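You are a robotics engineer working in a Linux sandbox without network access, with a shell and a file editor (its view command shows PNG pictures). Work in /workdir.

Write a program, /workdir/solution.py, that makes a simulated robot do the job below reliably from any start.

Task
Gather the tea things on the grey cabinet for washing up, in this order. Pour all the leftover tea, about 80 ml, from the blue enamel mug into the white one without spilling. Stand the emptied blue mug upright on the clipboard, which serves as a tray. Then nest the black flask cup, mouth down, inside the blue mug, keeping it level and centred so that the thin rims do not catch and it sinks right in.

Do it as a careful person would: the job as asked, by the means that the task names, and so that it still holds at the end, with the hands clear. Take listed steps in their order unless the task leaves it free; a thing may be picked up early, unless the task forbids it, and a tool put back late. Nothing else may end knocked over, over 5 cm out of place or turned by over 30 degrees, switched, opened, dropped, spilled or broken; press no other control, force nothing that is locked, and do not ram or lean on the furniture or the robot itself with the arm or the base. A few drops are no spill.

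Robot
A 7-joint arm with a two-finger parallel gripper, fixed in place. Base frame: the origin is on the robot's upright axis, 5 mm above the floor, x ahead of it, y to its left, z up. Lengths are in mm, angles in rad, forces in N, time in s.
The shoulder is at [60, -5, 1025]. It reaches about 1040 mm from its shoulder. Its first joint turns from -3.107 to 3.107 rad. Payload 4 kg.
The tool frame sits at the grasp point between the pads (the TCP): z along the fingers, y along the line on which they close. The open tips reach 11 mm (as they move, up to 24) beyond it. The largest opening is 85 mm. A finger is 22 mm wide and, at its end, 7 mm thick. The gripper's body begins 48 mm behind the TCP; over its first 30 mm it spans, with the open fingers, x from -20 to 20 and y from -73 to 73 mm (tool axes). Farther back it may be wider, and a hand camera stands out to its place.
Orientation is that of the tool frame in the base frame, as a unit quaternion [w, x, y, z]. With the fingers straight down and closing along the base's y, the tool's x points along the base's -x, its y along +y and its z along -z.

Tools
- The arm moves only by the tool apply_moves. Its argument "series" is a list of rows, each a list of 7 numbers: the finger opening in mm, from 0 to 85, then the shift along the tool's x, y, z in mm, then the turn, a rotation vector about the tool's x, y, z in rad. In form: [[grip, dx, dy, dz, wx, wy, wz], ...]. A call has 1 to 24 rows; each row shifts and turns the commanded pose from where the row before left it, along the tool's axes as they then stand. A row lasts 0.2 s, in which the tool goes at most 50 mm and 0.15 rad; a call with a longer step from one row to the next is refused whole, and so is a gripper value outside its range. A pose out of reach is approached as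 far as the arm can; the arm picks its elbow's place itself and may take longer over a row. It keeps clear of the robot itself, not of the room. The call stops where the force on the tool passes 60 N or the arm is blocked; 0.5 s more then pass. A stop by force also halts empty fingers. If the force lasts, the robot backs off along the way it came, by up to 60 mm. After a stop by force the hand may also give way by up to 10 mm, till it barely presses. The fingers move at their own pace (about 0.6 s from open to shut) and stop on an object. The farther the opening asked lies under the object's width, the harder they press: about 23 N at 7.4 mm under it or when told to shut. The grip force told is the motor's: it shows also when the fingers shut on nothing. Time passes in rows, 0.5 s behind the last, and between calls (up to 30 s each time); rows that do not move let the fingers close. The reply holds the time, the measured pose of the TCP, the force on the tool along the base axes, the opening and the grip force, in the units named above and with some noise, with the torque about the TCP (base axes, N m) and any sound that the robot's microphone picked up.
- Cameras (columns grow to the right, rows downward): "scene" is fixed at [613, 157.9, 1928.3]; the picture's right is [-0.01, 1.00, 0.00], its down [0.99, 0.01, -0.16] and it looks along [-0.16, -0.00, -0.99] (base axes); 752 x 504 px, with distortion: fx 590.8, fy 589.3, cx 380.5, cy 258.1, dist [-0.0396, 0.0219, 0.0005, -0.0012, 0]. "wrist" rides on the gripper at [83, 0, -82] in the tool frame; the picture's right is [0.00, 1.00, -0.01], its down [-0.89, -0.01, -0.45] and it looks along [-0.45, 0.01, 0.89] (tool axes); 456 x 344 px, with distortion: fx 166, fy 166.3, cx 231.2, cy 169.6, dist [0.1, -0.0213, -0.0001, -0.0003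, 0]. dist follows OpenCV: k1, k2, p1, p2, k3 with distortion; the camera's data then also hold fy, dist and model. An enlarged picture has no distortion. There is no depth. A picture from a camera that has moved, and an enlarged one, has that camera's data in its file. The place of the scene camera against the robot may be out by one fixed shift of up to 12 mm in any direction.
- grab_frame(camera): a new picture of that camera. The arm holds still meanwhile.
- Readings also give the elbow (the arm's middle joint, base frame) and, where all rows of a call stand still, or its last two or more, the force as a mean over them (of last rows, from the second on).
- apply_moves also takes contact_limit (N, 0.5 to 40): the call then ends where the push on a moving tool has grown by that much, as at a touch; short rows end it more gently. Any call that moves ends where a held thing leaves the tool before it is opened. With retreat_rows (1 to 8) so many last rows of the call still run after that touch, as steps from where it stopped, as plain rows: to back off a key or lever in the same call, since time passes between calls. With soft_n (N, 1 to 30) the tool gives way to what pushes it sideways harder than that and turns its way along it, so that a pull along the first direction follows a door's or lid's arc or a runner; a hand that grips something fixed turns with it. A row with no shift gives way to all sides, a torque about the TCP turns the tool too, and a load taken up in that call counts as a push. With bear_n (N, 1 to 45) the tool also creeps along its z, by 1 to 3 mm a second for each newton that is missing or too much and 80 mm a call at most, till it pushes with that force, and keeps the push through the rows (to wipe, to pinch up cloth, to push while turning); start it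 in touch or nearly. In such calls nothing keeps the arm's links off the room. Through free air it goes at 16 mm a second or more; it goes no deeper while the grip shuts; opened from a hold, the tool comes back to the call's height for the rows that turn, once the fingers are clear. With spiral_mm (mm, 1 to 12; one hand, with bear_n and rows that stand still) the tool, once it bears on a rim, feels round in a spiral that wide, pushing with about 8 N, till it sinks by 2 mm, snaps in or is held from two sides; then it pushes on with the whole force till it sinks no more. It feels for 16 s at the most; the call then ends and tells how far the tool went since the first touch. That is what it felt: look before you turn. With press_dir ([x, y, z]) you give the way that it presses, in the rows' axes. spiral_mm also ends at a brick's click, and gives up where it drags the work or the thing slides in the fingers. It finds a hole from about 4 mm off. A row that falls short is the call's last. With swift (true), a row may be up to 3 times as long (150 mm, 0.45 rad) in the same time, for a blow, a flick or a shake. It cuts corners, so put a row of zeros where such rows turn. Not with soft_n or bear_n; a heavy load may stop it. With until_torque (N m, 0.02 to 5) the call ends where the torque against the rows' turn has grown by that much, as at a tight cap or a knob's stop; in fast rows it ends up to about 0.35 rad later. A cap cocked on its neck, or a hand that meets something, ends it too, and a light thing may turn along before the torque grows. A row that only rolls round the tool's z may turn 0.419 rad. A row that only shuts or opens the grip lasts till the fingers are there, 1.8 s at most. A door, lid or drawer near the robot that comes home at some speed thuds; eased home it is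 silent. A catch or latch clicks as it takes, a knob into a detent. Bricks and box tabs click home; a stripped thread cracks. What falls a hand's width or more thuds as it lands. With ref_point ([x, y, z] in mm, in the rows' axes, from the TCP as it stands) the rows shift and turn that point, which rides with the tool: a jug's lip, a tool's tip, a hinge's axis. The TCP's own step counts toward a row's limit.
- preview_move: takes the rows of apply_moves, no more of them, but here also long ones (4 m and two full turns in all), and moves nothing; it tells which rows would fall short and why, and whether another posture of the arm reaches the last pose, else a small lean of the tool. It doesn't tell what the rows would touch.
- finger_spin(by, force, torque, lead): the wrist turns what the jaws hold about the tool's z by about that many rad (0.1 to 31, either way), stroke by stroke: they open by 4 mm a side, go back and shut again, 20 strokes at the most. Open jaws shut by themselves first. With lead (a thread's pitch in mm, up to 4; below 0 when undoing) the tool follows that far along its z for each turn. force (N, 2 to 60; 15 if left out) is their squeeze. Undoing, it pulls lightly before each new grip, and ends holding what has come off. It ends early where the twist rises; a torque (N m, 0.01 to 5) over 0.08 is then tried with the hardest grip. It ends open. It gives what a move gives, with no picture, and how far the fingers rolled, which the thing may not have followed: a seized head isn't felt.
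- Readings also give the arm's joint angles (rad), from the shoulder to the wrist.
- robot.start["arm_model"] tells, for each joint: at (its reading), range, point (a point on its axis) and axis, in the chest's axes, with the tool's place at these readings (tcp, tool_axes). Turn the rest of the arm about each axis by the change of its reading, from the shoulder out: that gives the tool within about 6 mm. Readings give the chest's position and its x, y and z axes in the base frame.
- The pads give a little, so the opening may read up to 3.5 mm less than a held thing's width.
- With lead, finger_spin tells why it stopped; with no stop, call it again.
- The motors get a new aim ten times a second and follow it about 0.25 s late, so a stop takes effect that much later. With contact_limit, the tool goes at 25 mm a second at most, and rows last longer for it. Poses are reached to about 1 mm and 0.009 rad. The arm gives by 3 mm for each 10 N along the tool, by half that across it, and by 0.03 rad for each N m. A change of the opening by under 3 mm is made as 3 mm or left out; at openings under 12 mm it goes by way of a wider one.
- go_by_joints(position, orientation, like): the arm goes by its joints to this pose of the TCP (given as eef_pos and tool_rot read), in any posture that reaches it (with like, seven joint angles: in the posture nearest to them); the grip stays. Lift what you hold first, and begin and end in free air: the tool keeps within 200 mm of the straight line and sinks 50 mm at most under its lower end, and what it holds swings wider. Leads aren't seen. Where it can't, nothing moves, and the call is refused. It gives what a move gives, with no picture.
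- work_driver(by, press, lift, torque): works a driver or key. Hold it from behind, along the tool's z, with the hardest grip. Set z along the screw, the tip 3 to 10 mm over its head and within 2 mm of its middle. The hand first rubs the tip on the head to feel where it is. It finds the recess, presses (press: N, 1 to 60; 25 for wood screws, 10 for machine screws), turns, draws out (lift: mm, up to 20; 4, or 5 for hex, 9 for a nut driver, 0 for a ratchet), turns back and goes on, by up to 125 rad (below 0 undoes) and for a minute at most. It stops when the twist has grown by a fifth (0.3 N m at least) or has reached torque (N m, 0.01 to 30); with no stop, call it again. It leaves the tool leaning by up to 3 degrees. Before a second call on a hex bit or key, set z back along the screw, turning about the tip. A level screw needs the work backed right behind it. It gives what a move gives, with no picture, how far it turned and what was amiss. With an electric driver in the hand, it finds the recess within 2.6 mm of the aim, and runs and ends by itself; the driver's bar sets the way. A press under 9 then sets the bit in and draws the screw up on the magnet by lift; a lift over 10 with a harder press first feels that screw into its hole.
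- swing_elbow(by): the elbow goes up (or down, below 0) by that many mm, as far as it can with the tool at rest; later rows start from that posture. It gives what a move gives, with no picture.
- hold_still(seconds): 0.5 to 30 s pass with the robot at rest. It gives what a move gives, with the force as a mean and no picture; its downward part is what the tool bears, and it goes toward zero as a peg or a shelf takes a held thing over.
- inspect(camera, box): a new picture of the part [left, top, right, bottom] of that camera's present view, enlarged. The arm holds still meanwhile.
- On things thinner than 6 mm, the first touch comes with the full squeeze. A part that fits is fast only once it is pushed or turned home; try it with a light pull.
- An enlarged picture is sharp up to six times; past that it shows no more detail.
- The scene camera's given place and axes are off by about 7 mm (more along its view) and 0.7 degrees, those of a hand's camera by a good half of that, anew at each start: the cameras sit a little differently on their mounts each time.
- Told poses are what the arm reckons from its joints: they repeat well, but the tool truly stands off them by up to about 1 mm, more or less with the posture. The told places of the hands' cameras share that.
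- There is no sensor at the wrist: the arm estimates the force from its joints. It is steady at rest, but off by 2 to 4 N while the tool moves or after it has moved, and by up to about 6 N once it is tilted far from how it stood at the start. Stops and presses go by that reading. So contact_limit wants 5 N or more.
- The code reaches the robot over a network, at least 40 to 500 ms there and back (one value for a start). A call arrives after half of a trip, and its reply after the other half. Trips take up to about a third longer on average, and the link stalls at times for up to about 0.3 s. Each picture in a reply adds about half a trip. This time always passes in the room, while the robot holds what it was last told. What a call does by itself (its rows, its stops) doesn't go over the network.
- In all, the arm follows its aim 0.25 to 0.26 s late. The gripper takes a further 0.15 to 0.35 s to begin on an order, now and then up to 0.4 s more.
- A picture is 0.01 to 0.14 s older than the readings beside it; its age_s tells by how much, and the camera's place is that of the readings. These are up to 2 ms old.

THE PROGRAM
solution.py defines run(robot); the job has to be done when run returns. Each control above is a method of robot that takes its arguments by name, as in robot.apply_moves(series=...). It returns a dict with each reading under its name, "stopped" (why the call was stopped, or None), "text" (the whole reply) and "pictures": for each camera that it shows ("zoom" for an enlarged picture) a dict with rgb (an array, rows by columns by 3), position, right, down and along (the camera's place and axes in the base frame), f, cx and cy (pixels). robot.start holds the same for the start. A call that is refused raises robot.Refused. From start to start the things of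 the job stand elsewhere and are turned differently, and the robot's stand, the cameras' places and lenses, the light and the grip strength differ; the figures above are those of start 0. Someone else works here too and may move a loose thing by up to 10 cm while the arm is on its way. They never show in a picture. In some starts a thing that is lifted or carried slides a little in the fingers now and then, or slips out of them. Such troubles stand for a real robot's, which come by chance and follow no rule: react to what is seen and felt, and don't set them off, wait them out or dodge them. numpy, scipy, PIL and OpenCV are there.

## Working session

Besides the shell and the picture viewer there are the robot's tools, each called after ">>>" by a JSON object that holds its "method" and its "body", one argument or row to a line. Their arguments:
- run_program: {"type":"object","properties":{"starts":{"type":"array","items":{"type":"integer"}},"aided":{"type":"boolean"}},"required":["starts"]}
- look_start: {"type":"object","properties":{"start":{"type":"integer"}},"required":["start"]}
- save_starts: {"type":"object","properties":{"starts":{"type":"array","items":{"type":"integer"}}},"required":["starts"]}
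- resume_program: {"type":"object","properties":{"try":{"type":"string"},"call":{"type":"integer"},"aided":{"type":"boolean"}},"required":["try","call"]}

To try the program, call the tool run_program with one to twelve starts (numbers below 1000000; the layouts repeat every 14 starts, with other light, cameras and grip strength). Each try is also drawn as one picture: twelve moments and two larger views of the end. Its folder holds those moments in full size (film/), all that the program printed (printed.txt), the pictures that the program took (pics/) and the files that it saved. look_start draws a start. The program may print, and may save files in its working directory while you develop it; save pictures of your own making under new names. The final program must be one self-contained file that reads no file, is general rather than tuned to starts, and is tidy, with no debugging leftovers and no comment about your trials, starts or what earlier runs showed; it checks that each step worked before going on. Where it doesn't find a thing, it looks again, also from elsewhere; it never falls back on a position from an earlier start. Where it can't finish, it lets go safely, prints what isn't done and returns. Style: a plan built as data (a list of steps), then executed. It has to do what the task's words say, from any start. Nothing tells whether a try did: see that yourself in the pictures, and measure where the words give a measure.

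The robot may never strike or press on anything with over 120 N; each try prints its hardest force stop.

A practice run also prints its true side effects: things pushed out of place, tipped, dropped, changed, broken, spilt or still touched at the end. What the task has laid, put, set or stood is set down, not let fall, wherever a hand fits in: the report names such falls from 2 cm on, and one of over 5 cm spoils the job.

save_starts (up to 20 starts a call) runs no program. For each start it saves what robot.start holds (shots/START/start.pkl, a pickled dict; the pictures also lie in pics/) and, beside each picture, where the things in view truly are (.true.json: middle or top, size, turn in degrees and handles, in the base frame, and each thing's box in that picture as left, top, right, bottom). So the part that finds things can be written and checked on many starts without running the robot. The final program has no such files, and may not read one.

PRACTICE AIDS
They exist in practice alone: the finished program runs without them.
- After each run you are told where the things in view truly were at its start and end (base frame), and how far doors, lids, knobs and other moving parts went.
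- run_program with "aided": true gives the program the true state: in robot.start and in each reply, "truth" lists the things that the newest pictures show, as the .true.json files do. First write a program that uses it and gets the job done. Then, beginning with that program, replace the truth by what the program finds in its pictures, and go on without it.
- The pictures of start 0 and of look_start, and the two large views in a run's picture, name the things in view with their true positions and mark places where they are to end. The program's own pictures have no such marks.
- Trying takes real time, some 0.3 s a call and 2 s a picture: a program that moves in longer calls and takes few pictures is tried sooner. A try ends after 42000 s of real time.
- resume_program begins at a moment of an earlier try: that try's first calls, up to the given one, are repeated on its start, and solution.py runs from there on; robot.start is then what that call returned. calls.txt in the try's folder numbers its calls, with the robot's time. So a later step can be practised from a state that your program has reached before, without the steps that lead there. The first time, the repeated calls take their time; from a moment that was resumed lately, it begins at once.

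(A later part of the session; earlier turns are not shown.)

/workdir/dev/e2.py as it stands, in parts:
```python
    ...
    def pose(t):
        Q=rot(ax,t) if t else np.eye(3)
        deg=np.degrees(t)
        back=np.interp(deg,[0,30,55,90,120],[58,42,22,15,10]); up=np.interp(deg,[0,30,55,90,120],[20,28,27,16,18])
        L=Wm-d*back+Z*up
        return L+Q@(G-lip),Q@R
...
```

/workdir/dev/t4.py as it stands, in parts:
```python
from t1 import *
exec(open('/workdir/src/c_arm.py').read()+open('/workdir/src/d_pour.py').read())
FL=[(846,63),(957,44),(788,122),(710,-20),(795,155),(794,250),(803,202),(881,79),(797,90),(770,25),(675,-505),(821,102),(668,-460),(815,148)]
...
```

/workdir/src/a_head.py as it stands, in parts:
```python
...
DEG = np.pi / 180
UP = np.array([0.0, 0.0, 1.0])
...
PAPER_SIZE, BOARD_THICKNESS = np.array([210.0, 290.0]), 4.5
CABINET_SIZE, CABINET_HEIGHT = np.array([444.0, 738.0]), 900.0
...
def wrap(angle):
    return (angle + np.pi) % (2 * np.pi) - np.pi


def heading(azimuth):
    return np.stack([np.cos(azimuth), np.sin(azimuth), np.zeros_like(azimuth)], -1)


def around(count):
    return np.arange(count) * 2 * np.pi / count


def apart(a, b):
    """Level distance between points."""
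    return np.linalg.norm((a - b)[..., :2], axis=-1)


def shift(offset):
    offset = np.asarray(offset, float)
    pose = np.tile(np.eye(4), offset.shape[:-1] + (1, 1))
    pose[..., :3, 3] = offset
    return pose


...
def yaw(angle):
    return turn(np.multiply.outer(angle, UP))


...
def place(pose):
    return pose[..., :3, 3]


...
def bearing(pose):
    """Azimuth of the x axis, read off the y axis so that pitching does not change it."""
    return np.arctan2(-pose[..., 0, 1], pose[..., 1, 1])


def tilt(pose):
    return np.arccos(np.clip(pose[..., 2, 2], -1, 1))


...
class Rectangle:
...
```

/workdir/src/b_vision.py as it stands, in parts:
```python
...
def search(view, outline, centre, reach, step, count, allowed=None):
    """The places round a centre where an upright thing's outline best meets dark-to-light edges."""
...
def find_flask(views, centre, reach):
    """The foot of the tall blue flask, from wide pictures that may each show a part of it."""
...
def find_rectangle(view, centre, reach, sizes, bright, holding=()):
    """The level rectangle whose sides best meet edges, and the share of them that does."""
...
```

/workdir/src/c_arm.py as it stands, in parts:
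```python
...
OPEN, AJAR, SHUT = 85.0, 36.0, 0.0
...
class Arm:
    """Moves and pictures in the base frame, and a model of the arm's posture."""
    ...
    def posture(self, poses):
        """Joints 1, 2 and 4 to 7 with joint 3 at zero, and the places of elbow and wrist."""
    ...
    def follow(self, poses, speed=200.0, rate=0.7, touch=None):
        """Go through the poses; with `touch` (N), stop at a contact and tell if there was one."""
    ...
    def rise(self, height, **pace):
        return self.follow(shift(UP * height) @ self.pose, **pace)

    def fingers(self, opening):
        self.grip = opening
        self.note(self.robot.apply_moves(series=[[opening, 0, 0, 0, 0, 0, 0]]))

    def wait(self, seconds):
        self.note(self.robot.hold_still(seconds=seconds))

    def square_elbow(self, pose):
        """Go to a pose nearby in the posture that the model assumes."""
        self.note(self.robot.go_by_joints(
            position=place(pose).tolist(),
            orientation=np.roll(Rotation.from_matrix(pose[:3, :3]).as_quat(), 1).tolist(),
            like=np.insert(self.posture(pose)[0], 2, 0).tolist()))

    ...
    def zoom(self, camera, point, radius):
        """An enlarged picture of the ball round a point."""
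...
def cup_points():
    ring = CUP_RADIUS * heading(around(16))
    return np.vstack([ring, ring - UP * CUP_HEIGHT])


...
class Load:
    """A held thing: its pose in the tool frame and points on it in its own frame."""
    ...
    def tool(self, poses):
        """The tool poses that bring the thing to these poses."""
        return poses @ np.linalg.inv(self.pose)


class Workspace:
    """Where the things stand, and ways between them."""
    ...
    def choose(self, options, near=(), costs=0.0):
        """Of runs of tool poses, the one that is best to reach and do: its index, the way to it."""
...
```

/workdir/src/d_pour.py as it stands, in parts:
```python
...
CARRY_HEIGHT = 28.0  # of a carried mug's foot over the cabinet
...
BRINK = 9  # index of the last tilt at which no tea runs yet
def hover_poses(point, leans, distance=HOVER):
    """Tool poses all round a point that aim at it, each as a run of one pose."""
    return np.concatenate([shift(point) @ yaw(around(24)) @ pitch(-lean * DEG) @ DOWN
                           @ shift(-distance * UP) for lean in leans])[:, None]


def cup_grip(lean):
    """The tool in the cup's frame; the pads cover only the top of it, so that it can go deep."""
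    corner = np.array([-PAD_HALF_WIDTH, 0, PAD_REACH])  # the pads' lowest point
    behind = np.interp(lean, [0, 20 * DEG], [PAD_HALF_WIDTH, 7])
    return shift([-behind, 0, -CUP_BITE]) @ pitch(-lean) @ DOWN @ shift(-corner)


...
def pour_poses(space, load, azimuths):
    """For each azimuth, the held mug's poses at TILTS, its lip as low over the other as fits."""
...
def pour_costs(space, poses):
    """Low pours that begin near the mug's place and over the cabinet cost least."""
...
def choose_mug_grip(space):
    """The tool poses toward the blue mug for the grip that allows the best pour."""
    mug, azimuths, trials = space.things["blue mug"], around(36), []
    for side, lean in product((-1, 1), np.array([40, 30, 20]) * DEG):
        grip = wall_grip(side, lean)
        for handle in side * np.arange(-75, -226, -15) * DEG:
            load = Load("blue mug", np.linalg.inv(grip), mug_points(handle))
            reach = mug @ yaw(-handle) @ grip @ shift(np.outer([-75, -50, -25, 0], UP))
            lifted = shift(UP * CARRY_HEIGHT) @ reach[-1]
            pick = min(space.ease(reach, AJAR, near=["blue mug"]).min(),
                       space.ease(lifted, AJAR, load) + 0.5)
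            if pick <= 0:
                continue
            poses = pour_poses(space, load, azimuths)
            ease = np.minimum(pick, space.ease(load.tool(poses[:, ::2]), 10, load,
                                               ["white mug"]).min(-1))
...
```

```bash
cd /workdir && python3 - <<'EOF'
s=open('src/d_pour.py').read()
s=s.replace("reach = mug @ yaw(-handle) @ grip @ shift(np.outer([-75, -50, -25, 0], UP))","reach = shift(np.outer([60, 30, 0], UP)) @ mug @ yaw(-handle) @ grip")
open('src/d_pour.py','w').write(s)
EOF
cat > dev/logger.py <<'EOF'


import pickle, traceback
np.set_printoptions(precision=2,suppress=True,linewidth=200)
class Logged:
    def __init__(s,robot):
        s.r=robot; s.start=robot.start; s.Refused=robot.Refused; s.log=[]; s.tag=''; s.last=robot.start; s.n=0; s.truth=robot.start.get('truth')
    def __getattr__(s,name):
        f=getattr(s.r,name)
        def call(**kw):
            rep=f(**kw); s.n+=1
            where='/'.join(fr.name for fr in traceback.extract_stack()[-6:-1])
            if 'eef_pos' in rep: s.last=rep
            if rep.get('truth'): s.truth=rep['truth']
            s.log.append(dict(n=s.n,call=name,kw=kw,tag=s.tag,where=where,rep=dict(rep),state={k:s.last.get(k) for k in('time_s','eef_pos','tool_rot','width','gripper_force','wrist_force','joint angles')}))
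            for line in rep['text'].split('\n'):
                if name not in('inspect','grab_frame') and not line.startswith(('time_s','eef_pos','tool_rot','wrist_force','moment','width','gripper_force','joint angles','elbow','joints allow','chest','mean force')): print('   [%d %s]'%(s.n,name),line)
            return rep
        return call
_run=run
def run(robot):
    r=Logged(robot)
    try: _run(r)
    except Exception: print(traceback.format_exc())
    pickle.dump(dict(start=dict(robot.start),log=r.log),open('log.pkl','wb'))
EOF
cat > dev/aided.py <<'EOF'
def run(robot):
    arm=Arm(robot); sp=Workspace(arm)
    def axis(t):
        p=np.array(t['centre'])-14.5*heading(t['yaw']*DEG); p[2]=t['foot_top_z'][1]; return shift(p)@yaw(t['yaw']*DEG)
    T=robot.start['truth']; sp.top=T[0]['foot_top_z'][0]
    sp.things={'blue mug':axis(T[0]),'white mug':axis(T[1])}
    seen={}
    def update(tag):
        mugs=[t for t in robot.truth if t['name']=='enamel mug']
        for t in robot.truth:
            n={'flask cup':'cup','vacuum flask':'flask'}.get(t['name'],t['name'])
            if n=='enamel mug':
                n=('blue mug','white mug')[mugs.index(t)] if len(mugs)==2 else 'white mug' if apart(place(axis(t)),place(sp.things['white mug']))<10 and t['tilt']==0 else 'blue mug'
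                if t['tilt']<2: sp.things[n]=axis(t)
            elif n=='clipboard': sp.paper=Rectangle(shift([*t['centre'][:2],sp.top+4.5]),PAPER_SIZE)
            elif n in('cup','flask'): sp.things[n]=shift([*t['centre'][:2],t['foot_top_z'][0]+(66.4 if n=='cup' else 253)])
            key=(t['centre'],t['yaw'],t['tilt'])
            if n in seen and seen[n]!=key:
                print(tag,n,key,'intool',(np.linalg.inv(arm.pose)@[*t['centre'],1])[:3].round(1),'w',arm.width,robot.last['gripper_force'],'q3',arm.angles[2])
            seen[n]=key
    update('start')
    def pics(tag,P,rad,cam='wrist',wide=True):
        robot.tag=tag
        if wide: arm.look(cam); update(tag)
        if rad: arm.zoom(cam,P,rad)
    v=arm.lenses['scene']; K=place(sp.paper.pose); centre=v.eye+v.pose[:3,2]*(900-v.eye[2])/v.pose[2,2]
    sp.cabinet,_=find_rectangle(v,centre,750,[CABINET_SIZE*k for k in (.98,1,1.02)],False,[K]+[place(p) for p in sp.things.values()])
    for n in ('blue mug','white mug','cup'): pics('survey '+n,place(sp.things[n]),100,'scene',False)
    if 'flask' not in sp.things:
        F=find_flask([v],centre,600)
        if F is None: F=find_flask(list(arm.lenses.values()),centre,600)
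        if F is not None: sp.things['flask']=shift(F+UP*255)
    if abs(arm.angles[2])>0.2:
        az=np.arctan2(arm.pose[1,3],arm.pose[0,3]-60); p=shift(heading(az)*50-UP*20)@arm.pose
        q7=arm.posture(p)[0][5]; p=p@yaw(-wrap(np.clip(arm.angles[6],-2.6,2.6)-q7))
        print('square',arm.angles,arm.posture(p)[0]); arm.square_elbow(p); print(arm.angles)
    def go(opts,pace={},**k):
        i,w=sp.choose(opts,**k); arm.follow(w,**pace); return i
    def look(n,leans=(0,15,30),away=None):
        o=hover_poses(place(sp.things[n]),leans); c=np.pi-tilt(o[:,0])
        if away is not None: c=c+np.abs(np.abs(wrap(bearing(o[:,0])-bearing(arm.pose)))-away)
        go(o,costs=c); pics('look '+n,place(sp.things[n])-UP*15,85)
    look('white mug'); look('blue mug'); look('blue mug',(35,),1.0); look('blue mug',(20,),1.5)
    reach,load=choose_mug_grip(sp); go(reach[None,:1]); pics('pregrasp',place(sp.things['blue mug']),60)
    reach,load=choose_mug_grip(sp); go(reach[None,:1])
    arm.fingers(AJAR); arm.follow(reach,speed=60); arm.fingers(SHUT); print('grip',arm.width,robot.last['gripper_force'])
    arm.follow(shift(UP*CARRY_HEIGHT)@reach[-1],speed=30); sp.load=load
    held=lambda tag,wide=True: pics(tag,place(arm.pose@sp.load.pose),62,wide=wide)
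    held('held mug')
    P=pour_poses(sp,load,around(36)); i=go(load.tool(P),dict(speed=70,rate=.4),near=['white mug'],costs=pour_costs(sp,P))
    held('held mug begin'); pics('begin white',place(sp.things['white mug']),60,wide=False)
    P=pour_poses(sp,load,around(36)); i=go(load.tool(P),dict(speed=70,rate=.4),near=['white mug'],costs=pour_costs(sp,P))
    Tt=load.tool(P[i]); arm.follow(Tt[:BRINK+1],speed=50,rate=.25); held('held mug brink'); pics('brink white',place(sp.things['white mug']),60,wide=False)
    arm.follow(Tt[BRINK:16],speed=30,rate=.07); pics('pouring',None,0)
    arm.follow(Tt[15:21],speed=30,rate=.07); arm.follow(Tt[20:],rate=.15); arm.wait(2); held('held mug poured')
    arm.follow(Tt[::-1],speed=100,rate=.5)
    o=load.tool(shift(place(sp.paper.pose)+np.outer([105,80,140],UP))@yaw(around(36))[:,None]); i=go(o,dict(speed=120,rate=.5)); held('held mug over')
    o=load.tool(shift(place(sp.paper.pose)+np.outer([105,80,140],UP))@yaw(around(36))[:,None]); i=go(o,dict(speed=120,rate=.5))
    print('touch',arm.follow(shift(-4*UP)@o[i,1],speed=15,touch=6),arm.pose[2,3]-o[i,1,2,3])
    arm.fingers(AJAR); sp.load=None; arm.follow(o[i,2],speed=80); arm.fingers(OPEN); pics('placed',place(sp.paper.pose)+UP*65,85)
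    look('cup')
    for _ in range(2):
        leans=np.repeat([0,8,14,20,30],24)*DEG
        G=np.stack([sp.things['cup']@yaw(a)@cup_grip(l) for l,a in zip(leans,np.tile(around(24),5))])
        i=go(shift(np.outer([45,20,0],UP))@G[:,None],near=['cup'],costs=leans)
        if not _: pics('pregrasp cup',place(sp.things['cup'])-UP*25,70)
    arm.follow(G[i],speed=50); arm.fingers(SHUT); print('cup',leans[i]/DEG,arm.width,robot.last['gripper_force'])
    arm.follow(shift(UP*CARRY_HEIGHT)@G[i],speed=40); sp.load=Load('cup',np.linalg.inv(cup_grip(leans[i])),cup_points())
    pics('held cup',place(arm.pose@sp.load.pose)-UP*25,65)
    for _ in range(2):
        o=sp.load.tool((sp.things['blue mug']@yaw(around(24)))[:,None]@shift([[-75,0,85],[0,0,85],[0,0,10]])); i=go(o,dict(speed=120,rate=.5),near=['blue mug'])
        if not _: pics('short',place(sp.things['blue mug']),60); pics('held cup short',place(arm.pose@sp.load.pose)-UP*25,65,wide=False)
    arm.follow(o[i,1],speed=60); pics('cup over',place(arm.pose@sp.load.pose)-UP*35,70)
    print('touch',arm.follow(shift(-5*UP)@o[i,2],speed=20,touch=6),arm.pose[2,3]-o[i,2,2,3]); pics('in',None,0)
    arm.fingers(OPEN); arm.rise(55); pics('nested',place(sp.things['blue mug']),60)
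EOF
cat src/a_head.py src/b_vision.py src/c_arm.py src/d_pour.py dev/aided.py dev/logger.py > solution.py
```

```text
(no output)
```

>>> {"method": "run_program", "body": {
  "starts": [1,2,3,10],
  "aided": true
}}

```text
start 1: the program ran to its end; ended at 128 s after 82 calls; force stops 0; side effects: none; picture: runs/007_start1/film.png
truly, at the start (base frame, mm): enamel mug middle [632.0, 68.0, 941.0], turned 29.0 degrees; enamel mug middle [734.0, -40.0, 941.0], turned -36.0 degrees; clipboard middle [494.0, 346.0, 910.0], turned -109.0 degrees; flask cup middle [751.0, 170.0, 934.0], turned 125.0 degrees
truly, at the end (base frame, mm): enamel mug middle [502.0, 354.0, 945.0], turned 40.0 degrees; enamel mug middle [734.0, -40.0, 941.0], turned -36.0 degrees; clipboard middle [494.0, 346.0, 910.0], turned -109.0 degrees; flask cup middle [490.0, 339.0, 1010.0], turned 180.0 degrees
square [0.084, 0.279, -0.494, 1.025, 0.138, 1.864, 2.62] [ 0.4   0.36  0.93 -0.    1.84  2.6 ]
[0.38, 0.365, -0.04, 0.935, 0.016, 1.836, 2.594]
grip 9.9 34.1
held mug blue mug ([630.0, 67.0, 963.0], 29.0, 5) intool [-21.5 -48.5  24.8] w 9.1 34.8 q3 1.241
held mug begin blue mug ([733.0, 93.0, 1008.0], 30.0, 4) intool [-22.6 -48.6  24.5] w 9.1 35.0 q3 1.115
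held mug brink blue mug ([734.0, 53.0, 1023.0], 25.0, 45) intool [-21.2 -48.5  25.3] w 9.1 35.2 q3 0.822
pouring blue mug ([734.0, 37.0, 1031.0], 12.0, 75) intool [-21.9 -48.7  25.1] w 9.1 34.6 q3 0.569
held mug poured blue mug ([734.0, 1.0, 1053.0], -10.0, 114) intool [-22.  -49.3  25.5] w 9.1 35.3 q3 0.005
held mug over blue mug ([505.0, 354.0, 966.0], 39.0, 5) intool [-21.6 -48.9  24.7] w 9.1 34.7 q3 0.764
   [51 apply_moves] stopped in row 10: the force on the tool changed by as much as was asked; the commanded pose now lies on the row's line, as far along as the tool got
touch True 3.7999999999999545
placed blue mug ([502.0, 353.0, 945.0], 40.0, 0) intool [-50.  -46.4  75.1] w 85.1 0.0 q3 0.766
cup 14.0 67.6 35.4
held cup cup ([751.0, 170.0, 958.0], 125.0, 0) intool [-9.2 -0.3 42.7] w 67.6 34.6 q3 0.415
short cup ([423.0, 312.0, 1035.0], -180.0, 0) intool [-9.2 -0.2 42.2] w 67.6 34.4 q3 0.093
cup over cup ([491.0, 345.0, 1034.0], -180.0, 0) intool [-8.5 -0.6 43. ] w 67.6 34.3 q3 0.145
   [77 apply_moves] stopped in row 7: the force on the tool changed by as much as was asked; the commanded pose now lies on the row's line, as far along as the tool got
touch True 54.714127527987785
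in blue mug ([502.0, 354.0, 945.0], 40.0, 0) intool [-11.8  -3.9 113.4] w 67.6 34.4 q3 0.141
in cup ([491.0, 345.0, 1014.0], -180.0, 0) intool [-8.6 -0.2 43.1] w 67.6 34.4 q3 0.141
nested cup ([490.0, 339.0, 1010.0], 180.0, 10) intool [-25.8   4.6  99.9] w 85.1 0.0 q3 0.14

start 2: the program ran to its end; ended at 116 s after 81 calls; force stops 0; side effects: none; picture: runs/007_start2/film.png
truly, at the start (base frame, mm): enamel mug middle [372.0, 158.0, 939.0], turned 0.0 degrees; enamel mug middle [579.0, 128.0, 939.0], turned -142.0 degrees; clipboard middle [317.0, 389.0, 909.0], turned 120.0 degrees; flask cup middle [552.0, 297.0, 933.0], turned 144.0 degrees
truly, at the end (base frame, mm): enamel mug middle [316.0, 405.0, 944.0], turned 35.0 degrees; enamel mug middle [579.0, 128.0, 939.0], turned -142.0 degrees; clipboard middle [317.0, 389.0, 909.0], turned 120.0 degrees; flask cup middle [304.0, 397.0, 941.0], turned 169.0 degrees
grip 10.4 20.7
held mug blue mug ([368.0, 161.0, 961.0], 2.0, 6) intool [-21.1  48.7  25. ] w 9.6 21.0 q3 0.272
held mug begin blue mug ([642.0, 31.0, 967.0], 7.0, 5) intool [-21.   49.6  24. ] w 9.6 20.6 q3 0.349
held mug brink blue mug ([629.0, 67.0, 1017.0], 8.0, 42) intool [-19.9  49.8  24.5] w 9.6 20.9 q3 0.595
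pouring blue mug ([625.0, 79.0, 1024.0], 12.0, 73) intool [-21.1  49.3  24. ] w 9.6 20.7 q3 0.77
held mug poured blue mug ([613.0, 109.0, 1043.0], 21.0, 110) intool [-19.9  49.4  25.3] w 9.6 20.8 q3 0.955
held mug over blue mug ([323.0, 402.0, 965.0], 29.0, 12) intool [-17.7  49.2  28.1] w 8.8 20.8 q3 0.04
   [50 apply_moves] stopped in row 8: the force on the tool changed by as much as was asked; the commanded pose now lies on the row's line, as far along as the tool got
touch True 8.600000000000023
placed blue mug ([316.0, 405.0, 944.0], 35.0, 0) intool [-47.   46.9  76.2] w 85.2 0.0 q3 0.03
cup 0.0 68.8 20.5
held cup cup ([551.0, 297.0, 956.0], 144.0, 0) intool [ 0.7  0.1 41.1] w 68.8 20.7 q3 0.173
short cup ([377.0, 384.0, 1034.0], 164.0, 0) intool [ 0.3  0.  40.9] w 68.8 20.4 q3 0.056
cup over cup ([304.0, 396.0, 1034.0], 164.0, 0) intool [-0.4 -0.4 41.3] w 68.8 20.5 q3 0.049
   [76 apply_moves] stopped in row 21: the force on the tool changed by as much as was asked; the commanded pose now lies on the row's line, as far along as the tool got
touch True 0.20000000000004547
in cup ([304.0, 397.0, 959.0], 167.0, 0) intool [ 0.3  0.2 41.2] w 68.0 19.7 q3 0.026
nested cup ([304.0, 397.0, 941.0], 169.0, 0) intool [ -0.1   0.5 114.3] w 85.2 0.1 q3 0.014

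start 3: the program ran to its end; ended at 106 s after 81 calls; force stops 0; side effects: none; picture: runs/007_start3/film.png
truly, at the start (base frame, mm): enamel mug middle [485.0, 129.0, 949.0], turned 132.0 degrees; enamel mug middle [616.0, -85.0, 949.0], turned -72.0 degrees; clipboard middle [306.0, 339.0, 918.0], turned -142.0 degrees; flask cup middle [583.0, 193.0, 942.0], turned 146.0 degrees
truly, at the end (base frame, mm): enamel mug middle [291.0, 343.0, 953.0], turned 154.0 degrees; enamel mug middle [616.0, -85.0, 949.0], turned -72.0 degrees; clipboard middle [306.0, 339.0, 918.0], turned -142.0 degrees; flask cup middle [311.0, 339.0, 1014.0], turned 179.0 degrees
grip 11.2 30.7
held mug blue mug ([481.0, 127.0, 972.0], 133.0, 5) intool [-25.8 -23.9  18.5] w 10.9 30.6 q3 1.21
held mug begin blue mug ([598.0, 55.0, 979.0], 136.0, 4) intool [-26.  -23.4  17.7] w 10.9 31.0 q3 1.138
held mug brink blue mug ([599.0, 13.0, 1034.0], 146.0, 43) intool [-26.8 -23.6  18.3] w 10.9 30.5 q3 0.881
pouring blue mug ([598.0, -4.0, 1042.0], 167.0, 72) intool [-26.2 -23.6  18.1] w 10.9 30.8 q3 0.712
held mug poured blue mug ([599.0, -43.0, 1061.0], -157.0, 112) intool [-26.3 -24.1  18.1] w 10.9 30.8 q3 -0.18
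held mug over blue mug ([290.0, 342.0, 977.0], 156.0, 5) intool [-25.9 -24.3  18.6] w 10.9 31.0 q3 0.059
   [50 apply_moves] stopped in row 10: the force on the tool changed by as much as was asked; the commanded pose now lies on the row's line, as far along as the tool got
touch True 3.8999999999999773
placed blue mug ([291.0, 342.0, 953.0], 154.0, 0) intool [-64.  -23.7  63. ] w 85.1 0.0 q3 0.07
cup 0.0 68.6 30.4
held cup cup ([582.0, 193.0, 965.0], 146.0, 0) intool [ 0.1  0.9 41.3] w 68.6 30.6 q3 0.271
short cup ([298.0, 411.0, 1044.0], -180.0, 1) intool [-0.8  0.1 42. ] w 68.6 30.9 q3 0.098
cup over cup ([303.0, 335.0, 1043.0], -180.0, 0) intool [-0.1  0.3 42.2] w 68.6 31.2 q3 0.117
   [76 apply_moves] stopped in row 8: the force on the tool changed by as much as was asked; the commanded pose now lies on the row's line, as far along as the tool got
touch True 55.0
in cup ([303.0, 335.0, 1022.0], -180.0, 1) intool [-0.1  0.1 42. ] w 68.6 30.7 q3 0.113
nested blue mug ([291.0, 343.0, 953.0], 154.0, 0) intool [ -8.8  12.  166.2] w 85.1 0.0 q3 0.113
nested cup ([311.0, 339.0, 1014.0], 179.0, 18) intool [ -3.5  -7.9 105.2] w 85.1 0.0 q3 0.113

start 10: the program ran to its end; ended at 129 s after 81 calls; force stops 0; side effects: none; picture: runs/007_start10/film.png
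truly, at the start (base frame, mm): enamel mug middle [523.0, -217.0, 930.0], turned -27.0 degrees; enamel mug middle [482.0, -420.0, 930.0], turned -30.0 degrees; clipboard middle [527.0, 22.0, 899.0], turned 106.0 degrees; flask cup middle [687.0, -269.0, 923.0], turned 99.0 degrees
truly, at the end (base frame, mm): enamel mug middle [536.0, 15.0, 934.0], turned -14.0 degrees; enamel mug middle [482.0, -420.0, 930.0], turned -30.0 degrees; clipboard middle [527.0, 22.0, 899.0], turned 106.0 degrees; flask cup middle [523.0, 18.0, 931.0], turned -117.0 degrees
square [1.943, -0.384, 1.302, 1.272, 0.398, 1.946, 2.634] [ 0.03  0.14  1.19 -0.    1.81  2.6 ]
[0.031, 0.143, 0.007, 1.19, -0.002, 1.806, 2.606]
grip 9.9 26.4
held mug blue mug ([521.0, -217.0, 952.0], -28.0, 5) intool [-21.3 -49.   24.9] w 9.2 26.7 q3 1.518
held mug begin blue mug ([572.0, -343.0, 958.0], -20.0, 6) intool [-20.8 -49.7  25.7] w 8.8 27.5 q3 1.421
held mug brink blue mug ([541.0, -369.0, 1011.0], -25.0, 42) intool [-20.8 -49.5  25.7] w 8.8 26.3 q3 1.22
pouring blue mug ([529.0, -378.0, 1019.0], -36.0, 72) intool [-20.7 -49.   25.5] w 8.8 26.9 q3 0.806
held mug poured blue mug ([501.0, -402.0, 1040.0], -59.0, 112) intool [-19.7 -49.1  25.3] w 8.8 27.0 q3 -0.037
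held mug over blue mug ([540.0, 17.0, 955.0], -12.0, 7) intool [-20.1 -50.   26.6] w 8.4 26.9 q3 0.489
   [50 apply_moves] stopped in row 9: the force on the tool changed by as much as was asked; the commanded pose now lies on the row's line, as far along as the tool got
touch True 5.5
placed blue mug ([535.0, 15.0, 934.0], -14.0, 0) intool [-44.2 -47.8  77.7] w 85.3 0.1 q3 0.499
cup 8.0 68.5 26.0
held cup cup ([687.0, -270.0, 946.0], 99.0, 0) intool [-4.6 -0.4 42.8] w 68.5 26.4 q3 0.208
short cup ([484.0, -47.0, 1021.0], -119.0, 1) intool [-5.2  0.2 45.1] w 67.6 24.8 q3 -0.405
cup over cup ([521.0, 19.0, 1020.0], -120.0, 1) intool [-4.8 -0.5 45.6] w 67.6 25.0 q3 -0.461
   [76 apply_moves] stopped in row 7: the force on the tool changed by as much as was asked; the commanded pose now lies on the row's line, as far along as the tool got
touch True 57.42480678957406
in blue mug ([536.0, 15.0, 934.0], -15.0, 0) intool [-10.6  13.1 114.5] w 67.6 24.7 q3 -0.457
in cup ([523.0, 18.0, 1003.0], -120.0, 1) intool [-4.7  0.5 45.6] w 67.6 24.7 q3 -0.457
nested blue mug ([536.0, 15.0, 934.0], -14.0, 0) intool [-18.2  13.7 168.7] w 85.3 0.1 q3 -0.457
nested cup ([523.0, 18.0, 931.0], -117.0, 0) intool [-22.3   0.9 171.1] w 85.3 0.1 q3 -0.457
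```

```bash
cd /workdir && cat > dev/lg.py <<'EOF'
import pickle,sys,re
from PIL import Image,ImageDraw
def load(r): return pickle.load(open(f'/workdir/runs/{r}/log.pkl','rb'))
if __name__=='__main__':
    if sys.argv[1]=='j':
        for e in load(sys.argv[2])['log']:
            r=e['rep']
            if 'eef_pos' in r: print(e['n'],e['call'][:5],len(e['kw'].get('series',[])),r['time_s'],r['eef_pos'],r['joint angles'],r['elbow'],r['wrist_force'],r['width'])
    else:
        ims=[]
        for run in sys.argv[3:]:
            for e in load(run)['log']:
                for c,p in e['rep'].get('pictures',{}).items():
                    k=f"{run} {e['n']} {e['tag']} {c}"
                    if re.search(sys.argv[2],k+' '+e['where']):
                        im=Image.fromarray(p['rgb']); im.thumbnail((380,290)); ImageDraw.Draw(im).text((3,3),k,fill=(255,255,0)); ims.append(im)
        W=Image.new('RGB',(380*5,290*((len(ims)+4)//5)))
        for i,im in enumerate(ims): W.paste(im,(i%5*380,i//5*290))
        W.save('/workdir/tmp/a.png')
EOF
python3 dev/lg.py j 007_start10; python3 dev/lg.py p ' zoom |pouring|poured' 007_start1
```

```text
4 go_by 0 9.2 [426.0, 10.9, 1206.1] [0.031, 0.143, 0.007, 1.19, -0.002, 1.806, 2.606] [120.1, -3.0, 1441.0] [0.2, 1.2, 0.0] 85.3
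5 apply 12 13.2 [469.5, -412.2, 1030.6] [-0.648, 0.695, 0.33, 0.92, -0.204, 1.557, 2.742] [272.9, -167.9, 1346.9] [-0.7, 1.8, -1.0] 85.3
8 apply 6 16.8 [510.0, -211.8, 1029.8] [-0.293, 0.464, 0.243, 1.314, -0.106, 1.374, 2.623] [240.1, -59.9, 1399.9] [0.6, 1.0, -0.5] 85.3
11 apply 9 21.2 [492.4, -239.6, 1018.1] [-0.667, 0.579, 0.325, 1.356, -0.721, 1.553, 2.15] [239.1, -148.0, 1376.0] [-1.3, 3.4, -1.9] 85.3
14 apply 12 25.4 [492.4, -200.2, 1026.8] [0.454, 0.29, 1.108, 1.801, -0.367, 0.874, 0.255] [177.0, 46.9, 1426.1] [1.3, 1.5, -0.2] 85.3
17 apply 15 32.2 [490.3, -180.0, 1020.0] [0.38, 1.033, 1.539, 1.145, -0.531, 1.831, -1.637] [403.0, 125.3, 1235.1] [1.0, -0.7, 1.0] 85.3
20 apply 1 35.5 [490.2, -178.8, 1018.3] [0.384, 1.035, 1.539, 1.15, -0.532, 1.827, -1.639] [403.1, 126.0, 1234.0] [1.7, -1.0, 0.6] 85.3
21 apply 1 37.5 [490.2, -178.9, 1018.2] [0.384, 1.035, 1.539, 1.15, -0.532, 1.827, -1.639] [403.1, 126.0, 1234.0] [1.7, -0.8, 0.6] 36.0
22 apply 6 39.5 [489.7, -179.7, 958.9] [0.408, 1.112, 1.515, 1.264, -0.59, 1.714, -1.648] [413.0, 140.9, 1204.9] [2.1, -0.6, 0.8] 36.0
23 apply 1 40.9 [490.2, -180.3, 961.1] [0.415, 1.11, 1.52, 1.267, -0.59, 1.707, -1.653] [412.0, 143.0, 1206.1] [1.7, -1.2, 3.0] 9.9
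24 apply 5 42.7 [489.6, -179.3, 984.7] [0.393, 1.075, 1.518, 1.211, -0.562, 1.768, -1.644] [409.0, 132.2, 1218.9] [1.4, -0.3, -1.9] 9.2
27 apply 10 46.5 [536.0, -308.6, 990.9] [0.061, 1.108, 1.421, 0.866, -0.592, 1.766, -1.522] [439.0, 12.2, 1207.0] [1.8, -0.2, -1.9] 8.8
31 apply 1 49.0 [535.3, -309.0, 991.2] [0.07, 1.108, 1.426, 0.878, -0.588, 1.756, -1.522] [439.1, 15.0, 1206.9] [1.6, -0.6, -1.6] 8.8
32 apply 16 53.0 [488.8, -347.9, 1030.4] [-0.286, 0.789, 1.22, 1.168, -0.969, 1.733, -1.143] [348.2, -94.0, 1317.0] [-1.1, 4.1, -2.6] 8.8
36 apply 19 59.0 [480.5, -355.7, 1024.6] [-0.471, 0.782, 1.089, 1.232, -1.114, 1.789, -1.014] [324.1, -143.9, 1319.0] [-1.0, 3.1, -4.4] 8.8
37 apply 19 63.7 [472.5, -361.3, 1022.2] [-0.714, 0.771, 0.806, 1.274, -1.173, 1.801, -0.927] [280.0, -199.9, 1323.0] [-1.7, 3.7, -4.2] 8.8
39 apply 16 68.1 [466.1, -367.7, 1021.4] [-0.932, 0.808, 0.534, 1.274, -1.197, 1.817, -0.883] [238.0, -250.1, 1313.1] [-1.7, 4.5, -2.4] 8.8
40 apply 16 72.1 [458.4, -374.8, 1021.8] [-1.152, 0.881, 0.23, 1.258, -1.185, 1.812, -0.859] [187.0, -300.0, 1292.0] [-2.9, 6.3, -1.6] 8.8
41 apply 9 74.7 [448.9, -381.8, 1021.9] [-1.335, 1.012, -0.038, 1.253, -1.194, 1.827, -0.808] [138.0, -348.0, 1247.8] [-2.2, 6.0, -2.8] 8.8
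42 hold_ 0 77.5 [449.0, -381.6, 1022.1] [-1.333, 1.011, -0.037, 1.253, -1.194, 1.827, -0.808] [138.0, -348.0, 1247.8] [-2.6, 6.0, -2.8] 8.8
45 apply 21 83.4 [535.6, -308.2, 990.8] [-0.133, 0.888, 0.567, 0.859, 0.066, 1.658, -1.885] [385.0, -50.1, 1286.8] [1.5, -0.2, -0.2] 8.8
46 apply 15 87.3 [499.3, 46.0, 988.3] [0.541, 0.707, 0.489, 1.211, 0.045, 1.676, -2.37] [299.1, 137.0, 1343.0] [2.5, 0.3, -0.1] 8.4
49 apply 1 89.2 [499.5, 45.5, 988.0] [0.545, 0.709, 0.49, 1.211, 0.049, 1.676, -2.375] [299.0, 138.0, 1342.0] [2.3, 0.1, -0.3] 8.4
50 apply 10 91.8 [498.2, 45.7, 969.0] [0.552, 0.712, 0.487, 1.264, 0.044, 1.609, -2.382] [299.1, 140.0, 1341.1] [1.9, 0.0, 2.1] 8.4
51 apply 1 93.3 [498.2, 45.7, 969.0] [0.553, 0.712, 0.487, 1.264, 0.044, 1.609, -2.381] [299.1, 140.0, 1341.1] [1.7, 0.1, 1.9] 36.0
52 apply 4 95.0 [498.9, 45.6, 1023.8] [0.539, 0.677, 0.499, 1.145, 0.054, 1.763, -2.344] [292.0, 130.9, 1350.9] [1.8, -0.1, -0.3] 36.0
53 apply 1 96.9 [498.9, 45.6, 1023.6] [0.539, 0.679, 0.499, 1.145, 0.056, 1.763, -2.344] [292.0, 130.9, 1350.9] [1.7, -0.4, -0.4] 85.3
56 apply 9 100.6 [686.6, -255.1, 1016.0] [-0.201, 0.942, 0.311, 0.501, -0.002, 1.627, -1.197] [393.2, -73.8, 1271.1] [1.8, -0.3, -0.4] 85.3
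59 apply 3 103.3 [687.0, -267.5, 1008.0] [-0.309, 0.958, 0.208, 0.463, -0.063, 1.641, -0.892] [386.9, -110.0, 1266.0] [0.8, 0.6, 0.4] 85.3
62 apply 1 105.2 [686.0, -267.8, 1009.3] [-0.309, 0.953, 0.208, 0.468, -0.063, 1.639, -0.892] [386.1, -110.0, 1266.9] [0.8, 0.5, 0.0] 85.3
63 apply 5 107.0 [687.3, -268.3, 963.7] [-0.297, 0.946, 0.208, 0.632, -0.059, 1.485, -0.894] [385.0, -105.1, 1270.1] [1.0, -0.3, -0.3] 85.3
64 apply 1 109.0 [687.4, -268.2, 966.0] [-0.293, 0.948, 0.211, 0.621, -0.058, 1.494, -0.901] [386.1, -104.1, 1269.0] [1.7, 0.0, 3.8] 68.5
65 apply 4 110.7 [686.3, -269.0, 989.0] [-0.307, 0.953, 0.208, 0.532, -0.065, 1.58, -0.895] [386.1, -108.9, 1267.1] [0.5, 0.2, -0.3] 68.5
68 apply 24 117.6 [483.5, -47.8, 1066.4] [-0.513, 0.279, -0.405, 1.499, -0.021, 1.337, 1.197] [156.2, -60.9, 1430.2] [-0.4, 1.5, -0.2] 67.6
72 apply 1 119.9 [484.3, -47.5, 1066.2] [-0.518, 0.278, -0.407, 1.504, -0.026, 1.328, 1.201] [155.1, -60.9, 1430.1] [-0.9, 1.4, -0.2] 67.6
73 apply 7 122.1 [520.6, 17.3, 1065.8] [-0.367, 0.351, -0.461, 1.415, 0.037, 1.332, 0.988] [190.0, -56.1, 1421.1] [0.3, 0.2, -1.8] 67.6
76 apply 20 125.2 [521.6, 16.8, 1048.8] [-0.363, 0.361, -0.457, 1.454, 0.044, 1.283, 0.988] [195.0, -58.0, 1418.9] [-0.4, 0.1, -0.1] 67.6
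78 apply 1 127.1 [521.6, 17.3, 1049.1] [-0.363, 0.361, -0.457, 1.456, 0.042, 1.281, 0.988] [194.1, -56.9, 1420.1] [-0.1, -0.3, -1.6] 85.3
79 apply 2 128.2 [520.9, 17.2, 1103.5] [-0.354, 0.339, -0.457, 1.309, 0.033, 1.447, 0.984] [186.0, -53.1, 1422.9] [0.4, 1.4, -1.5] 85.3
```

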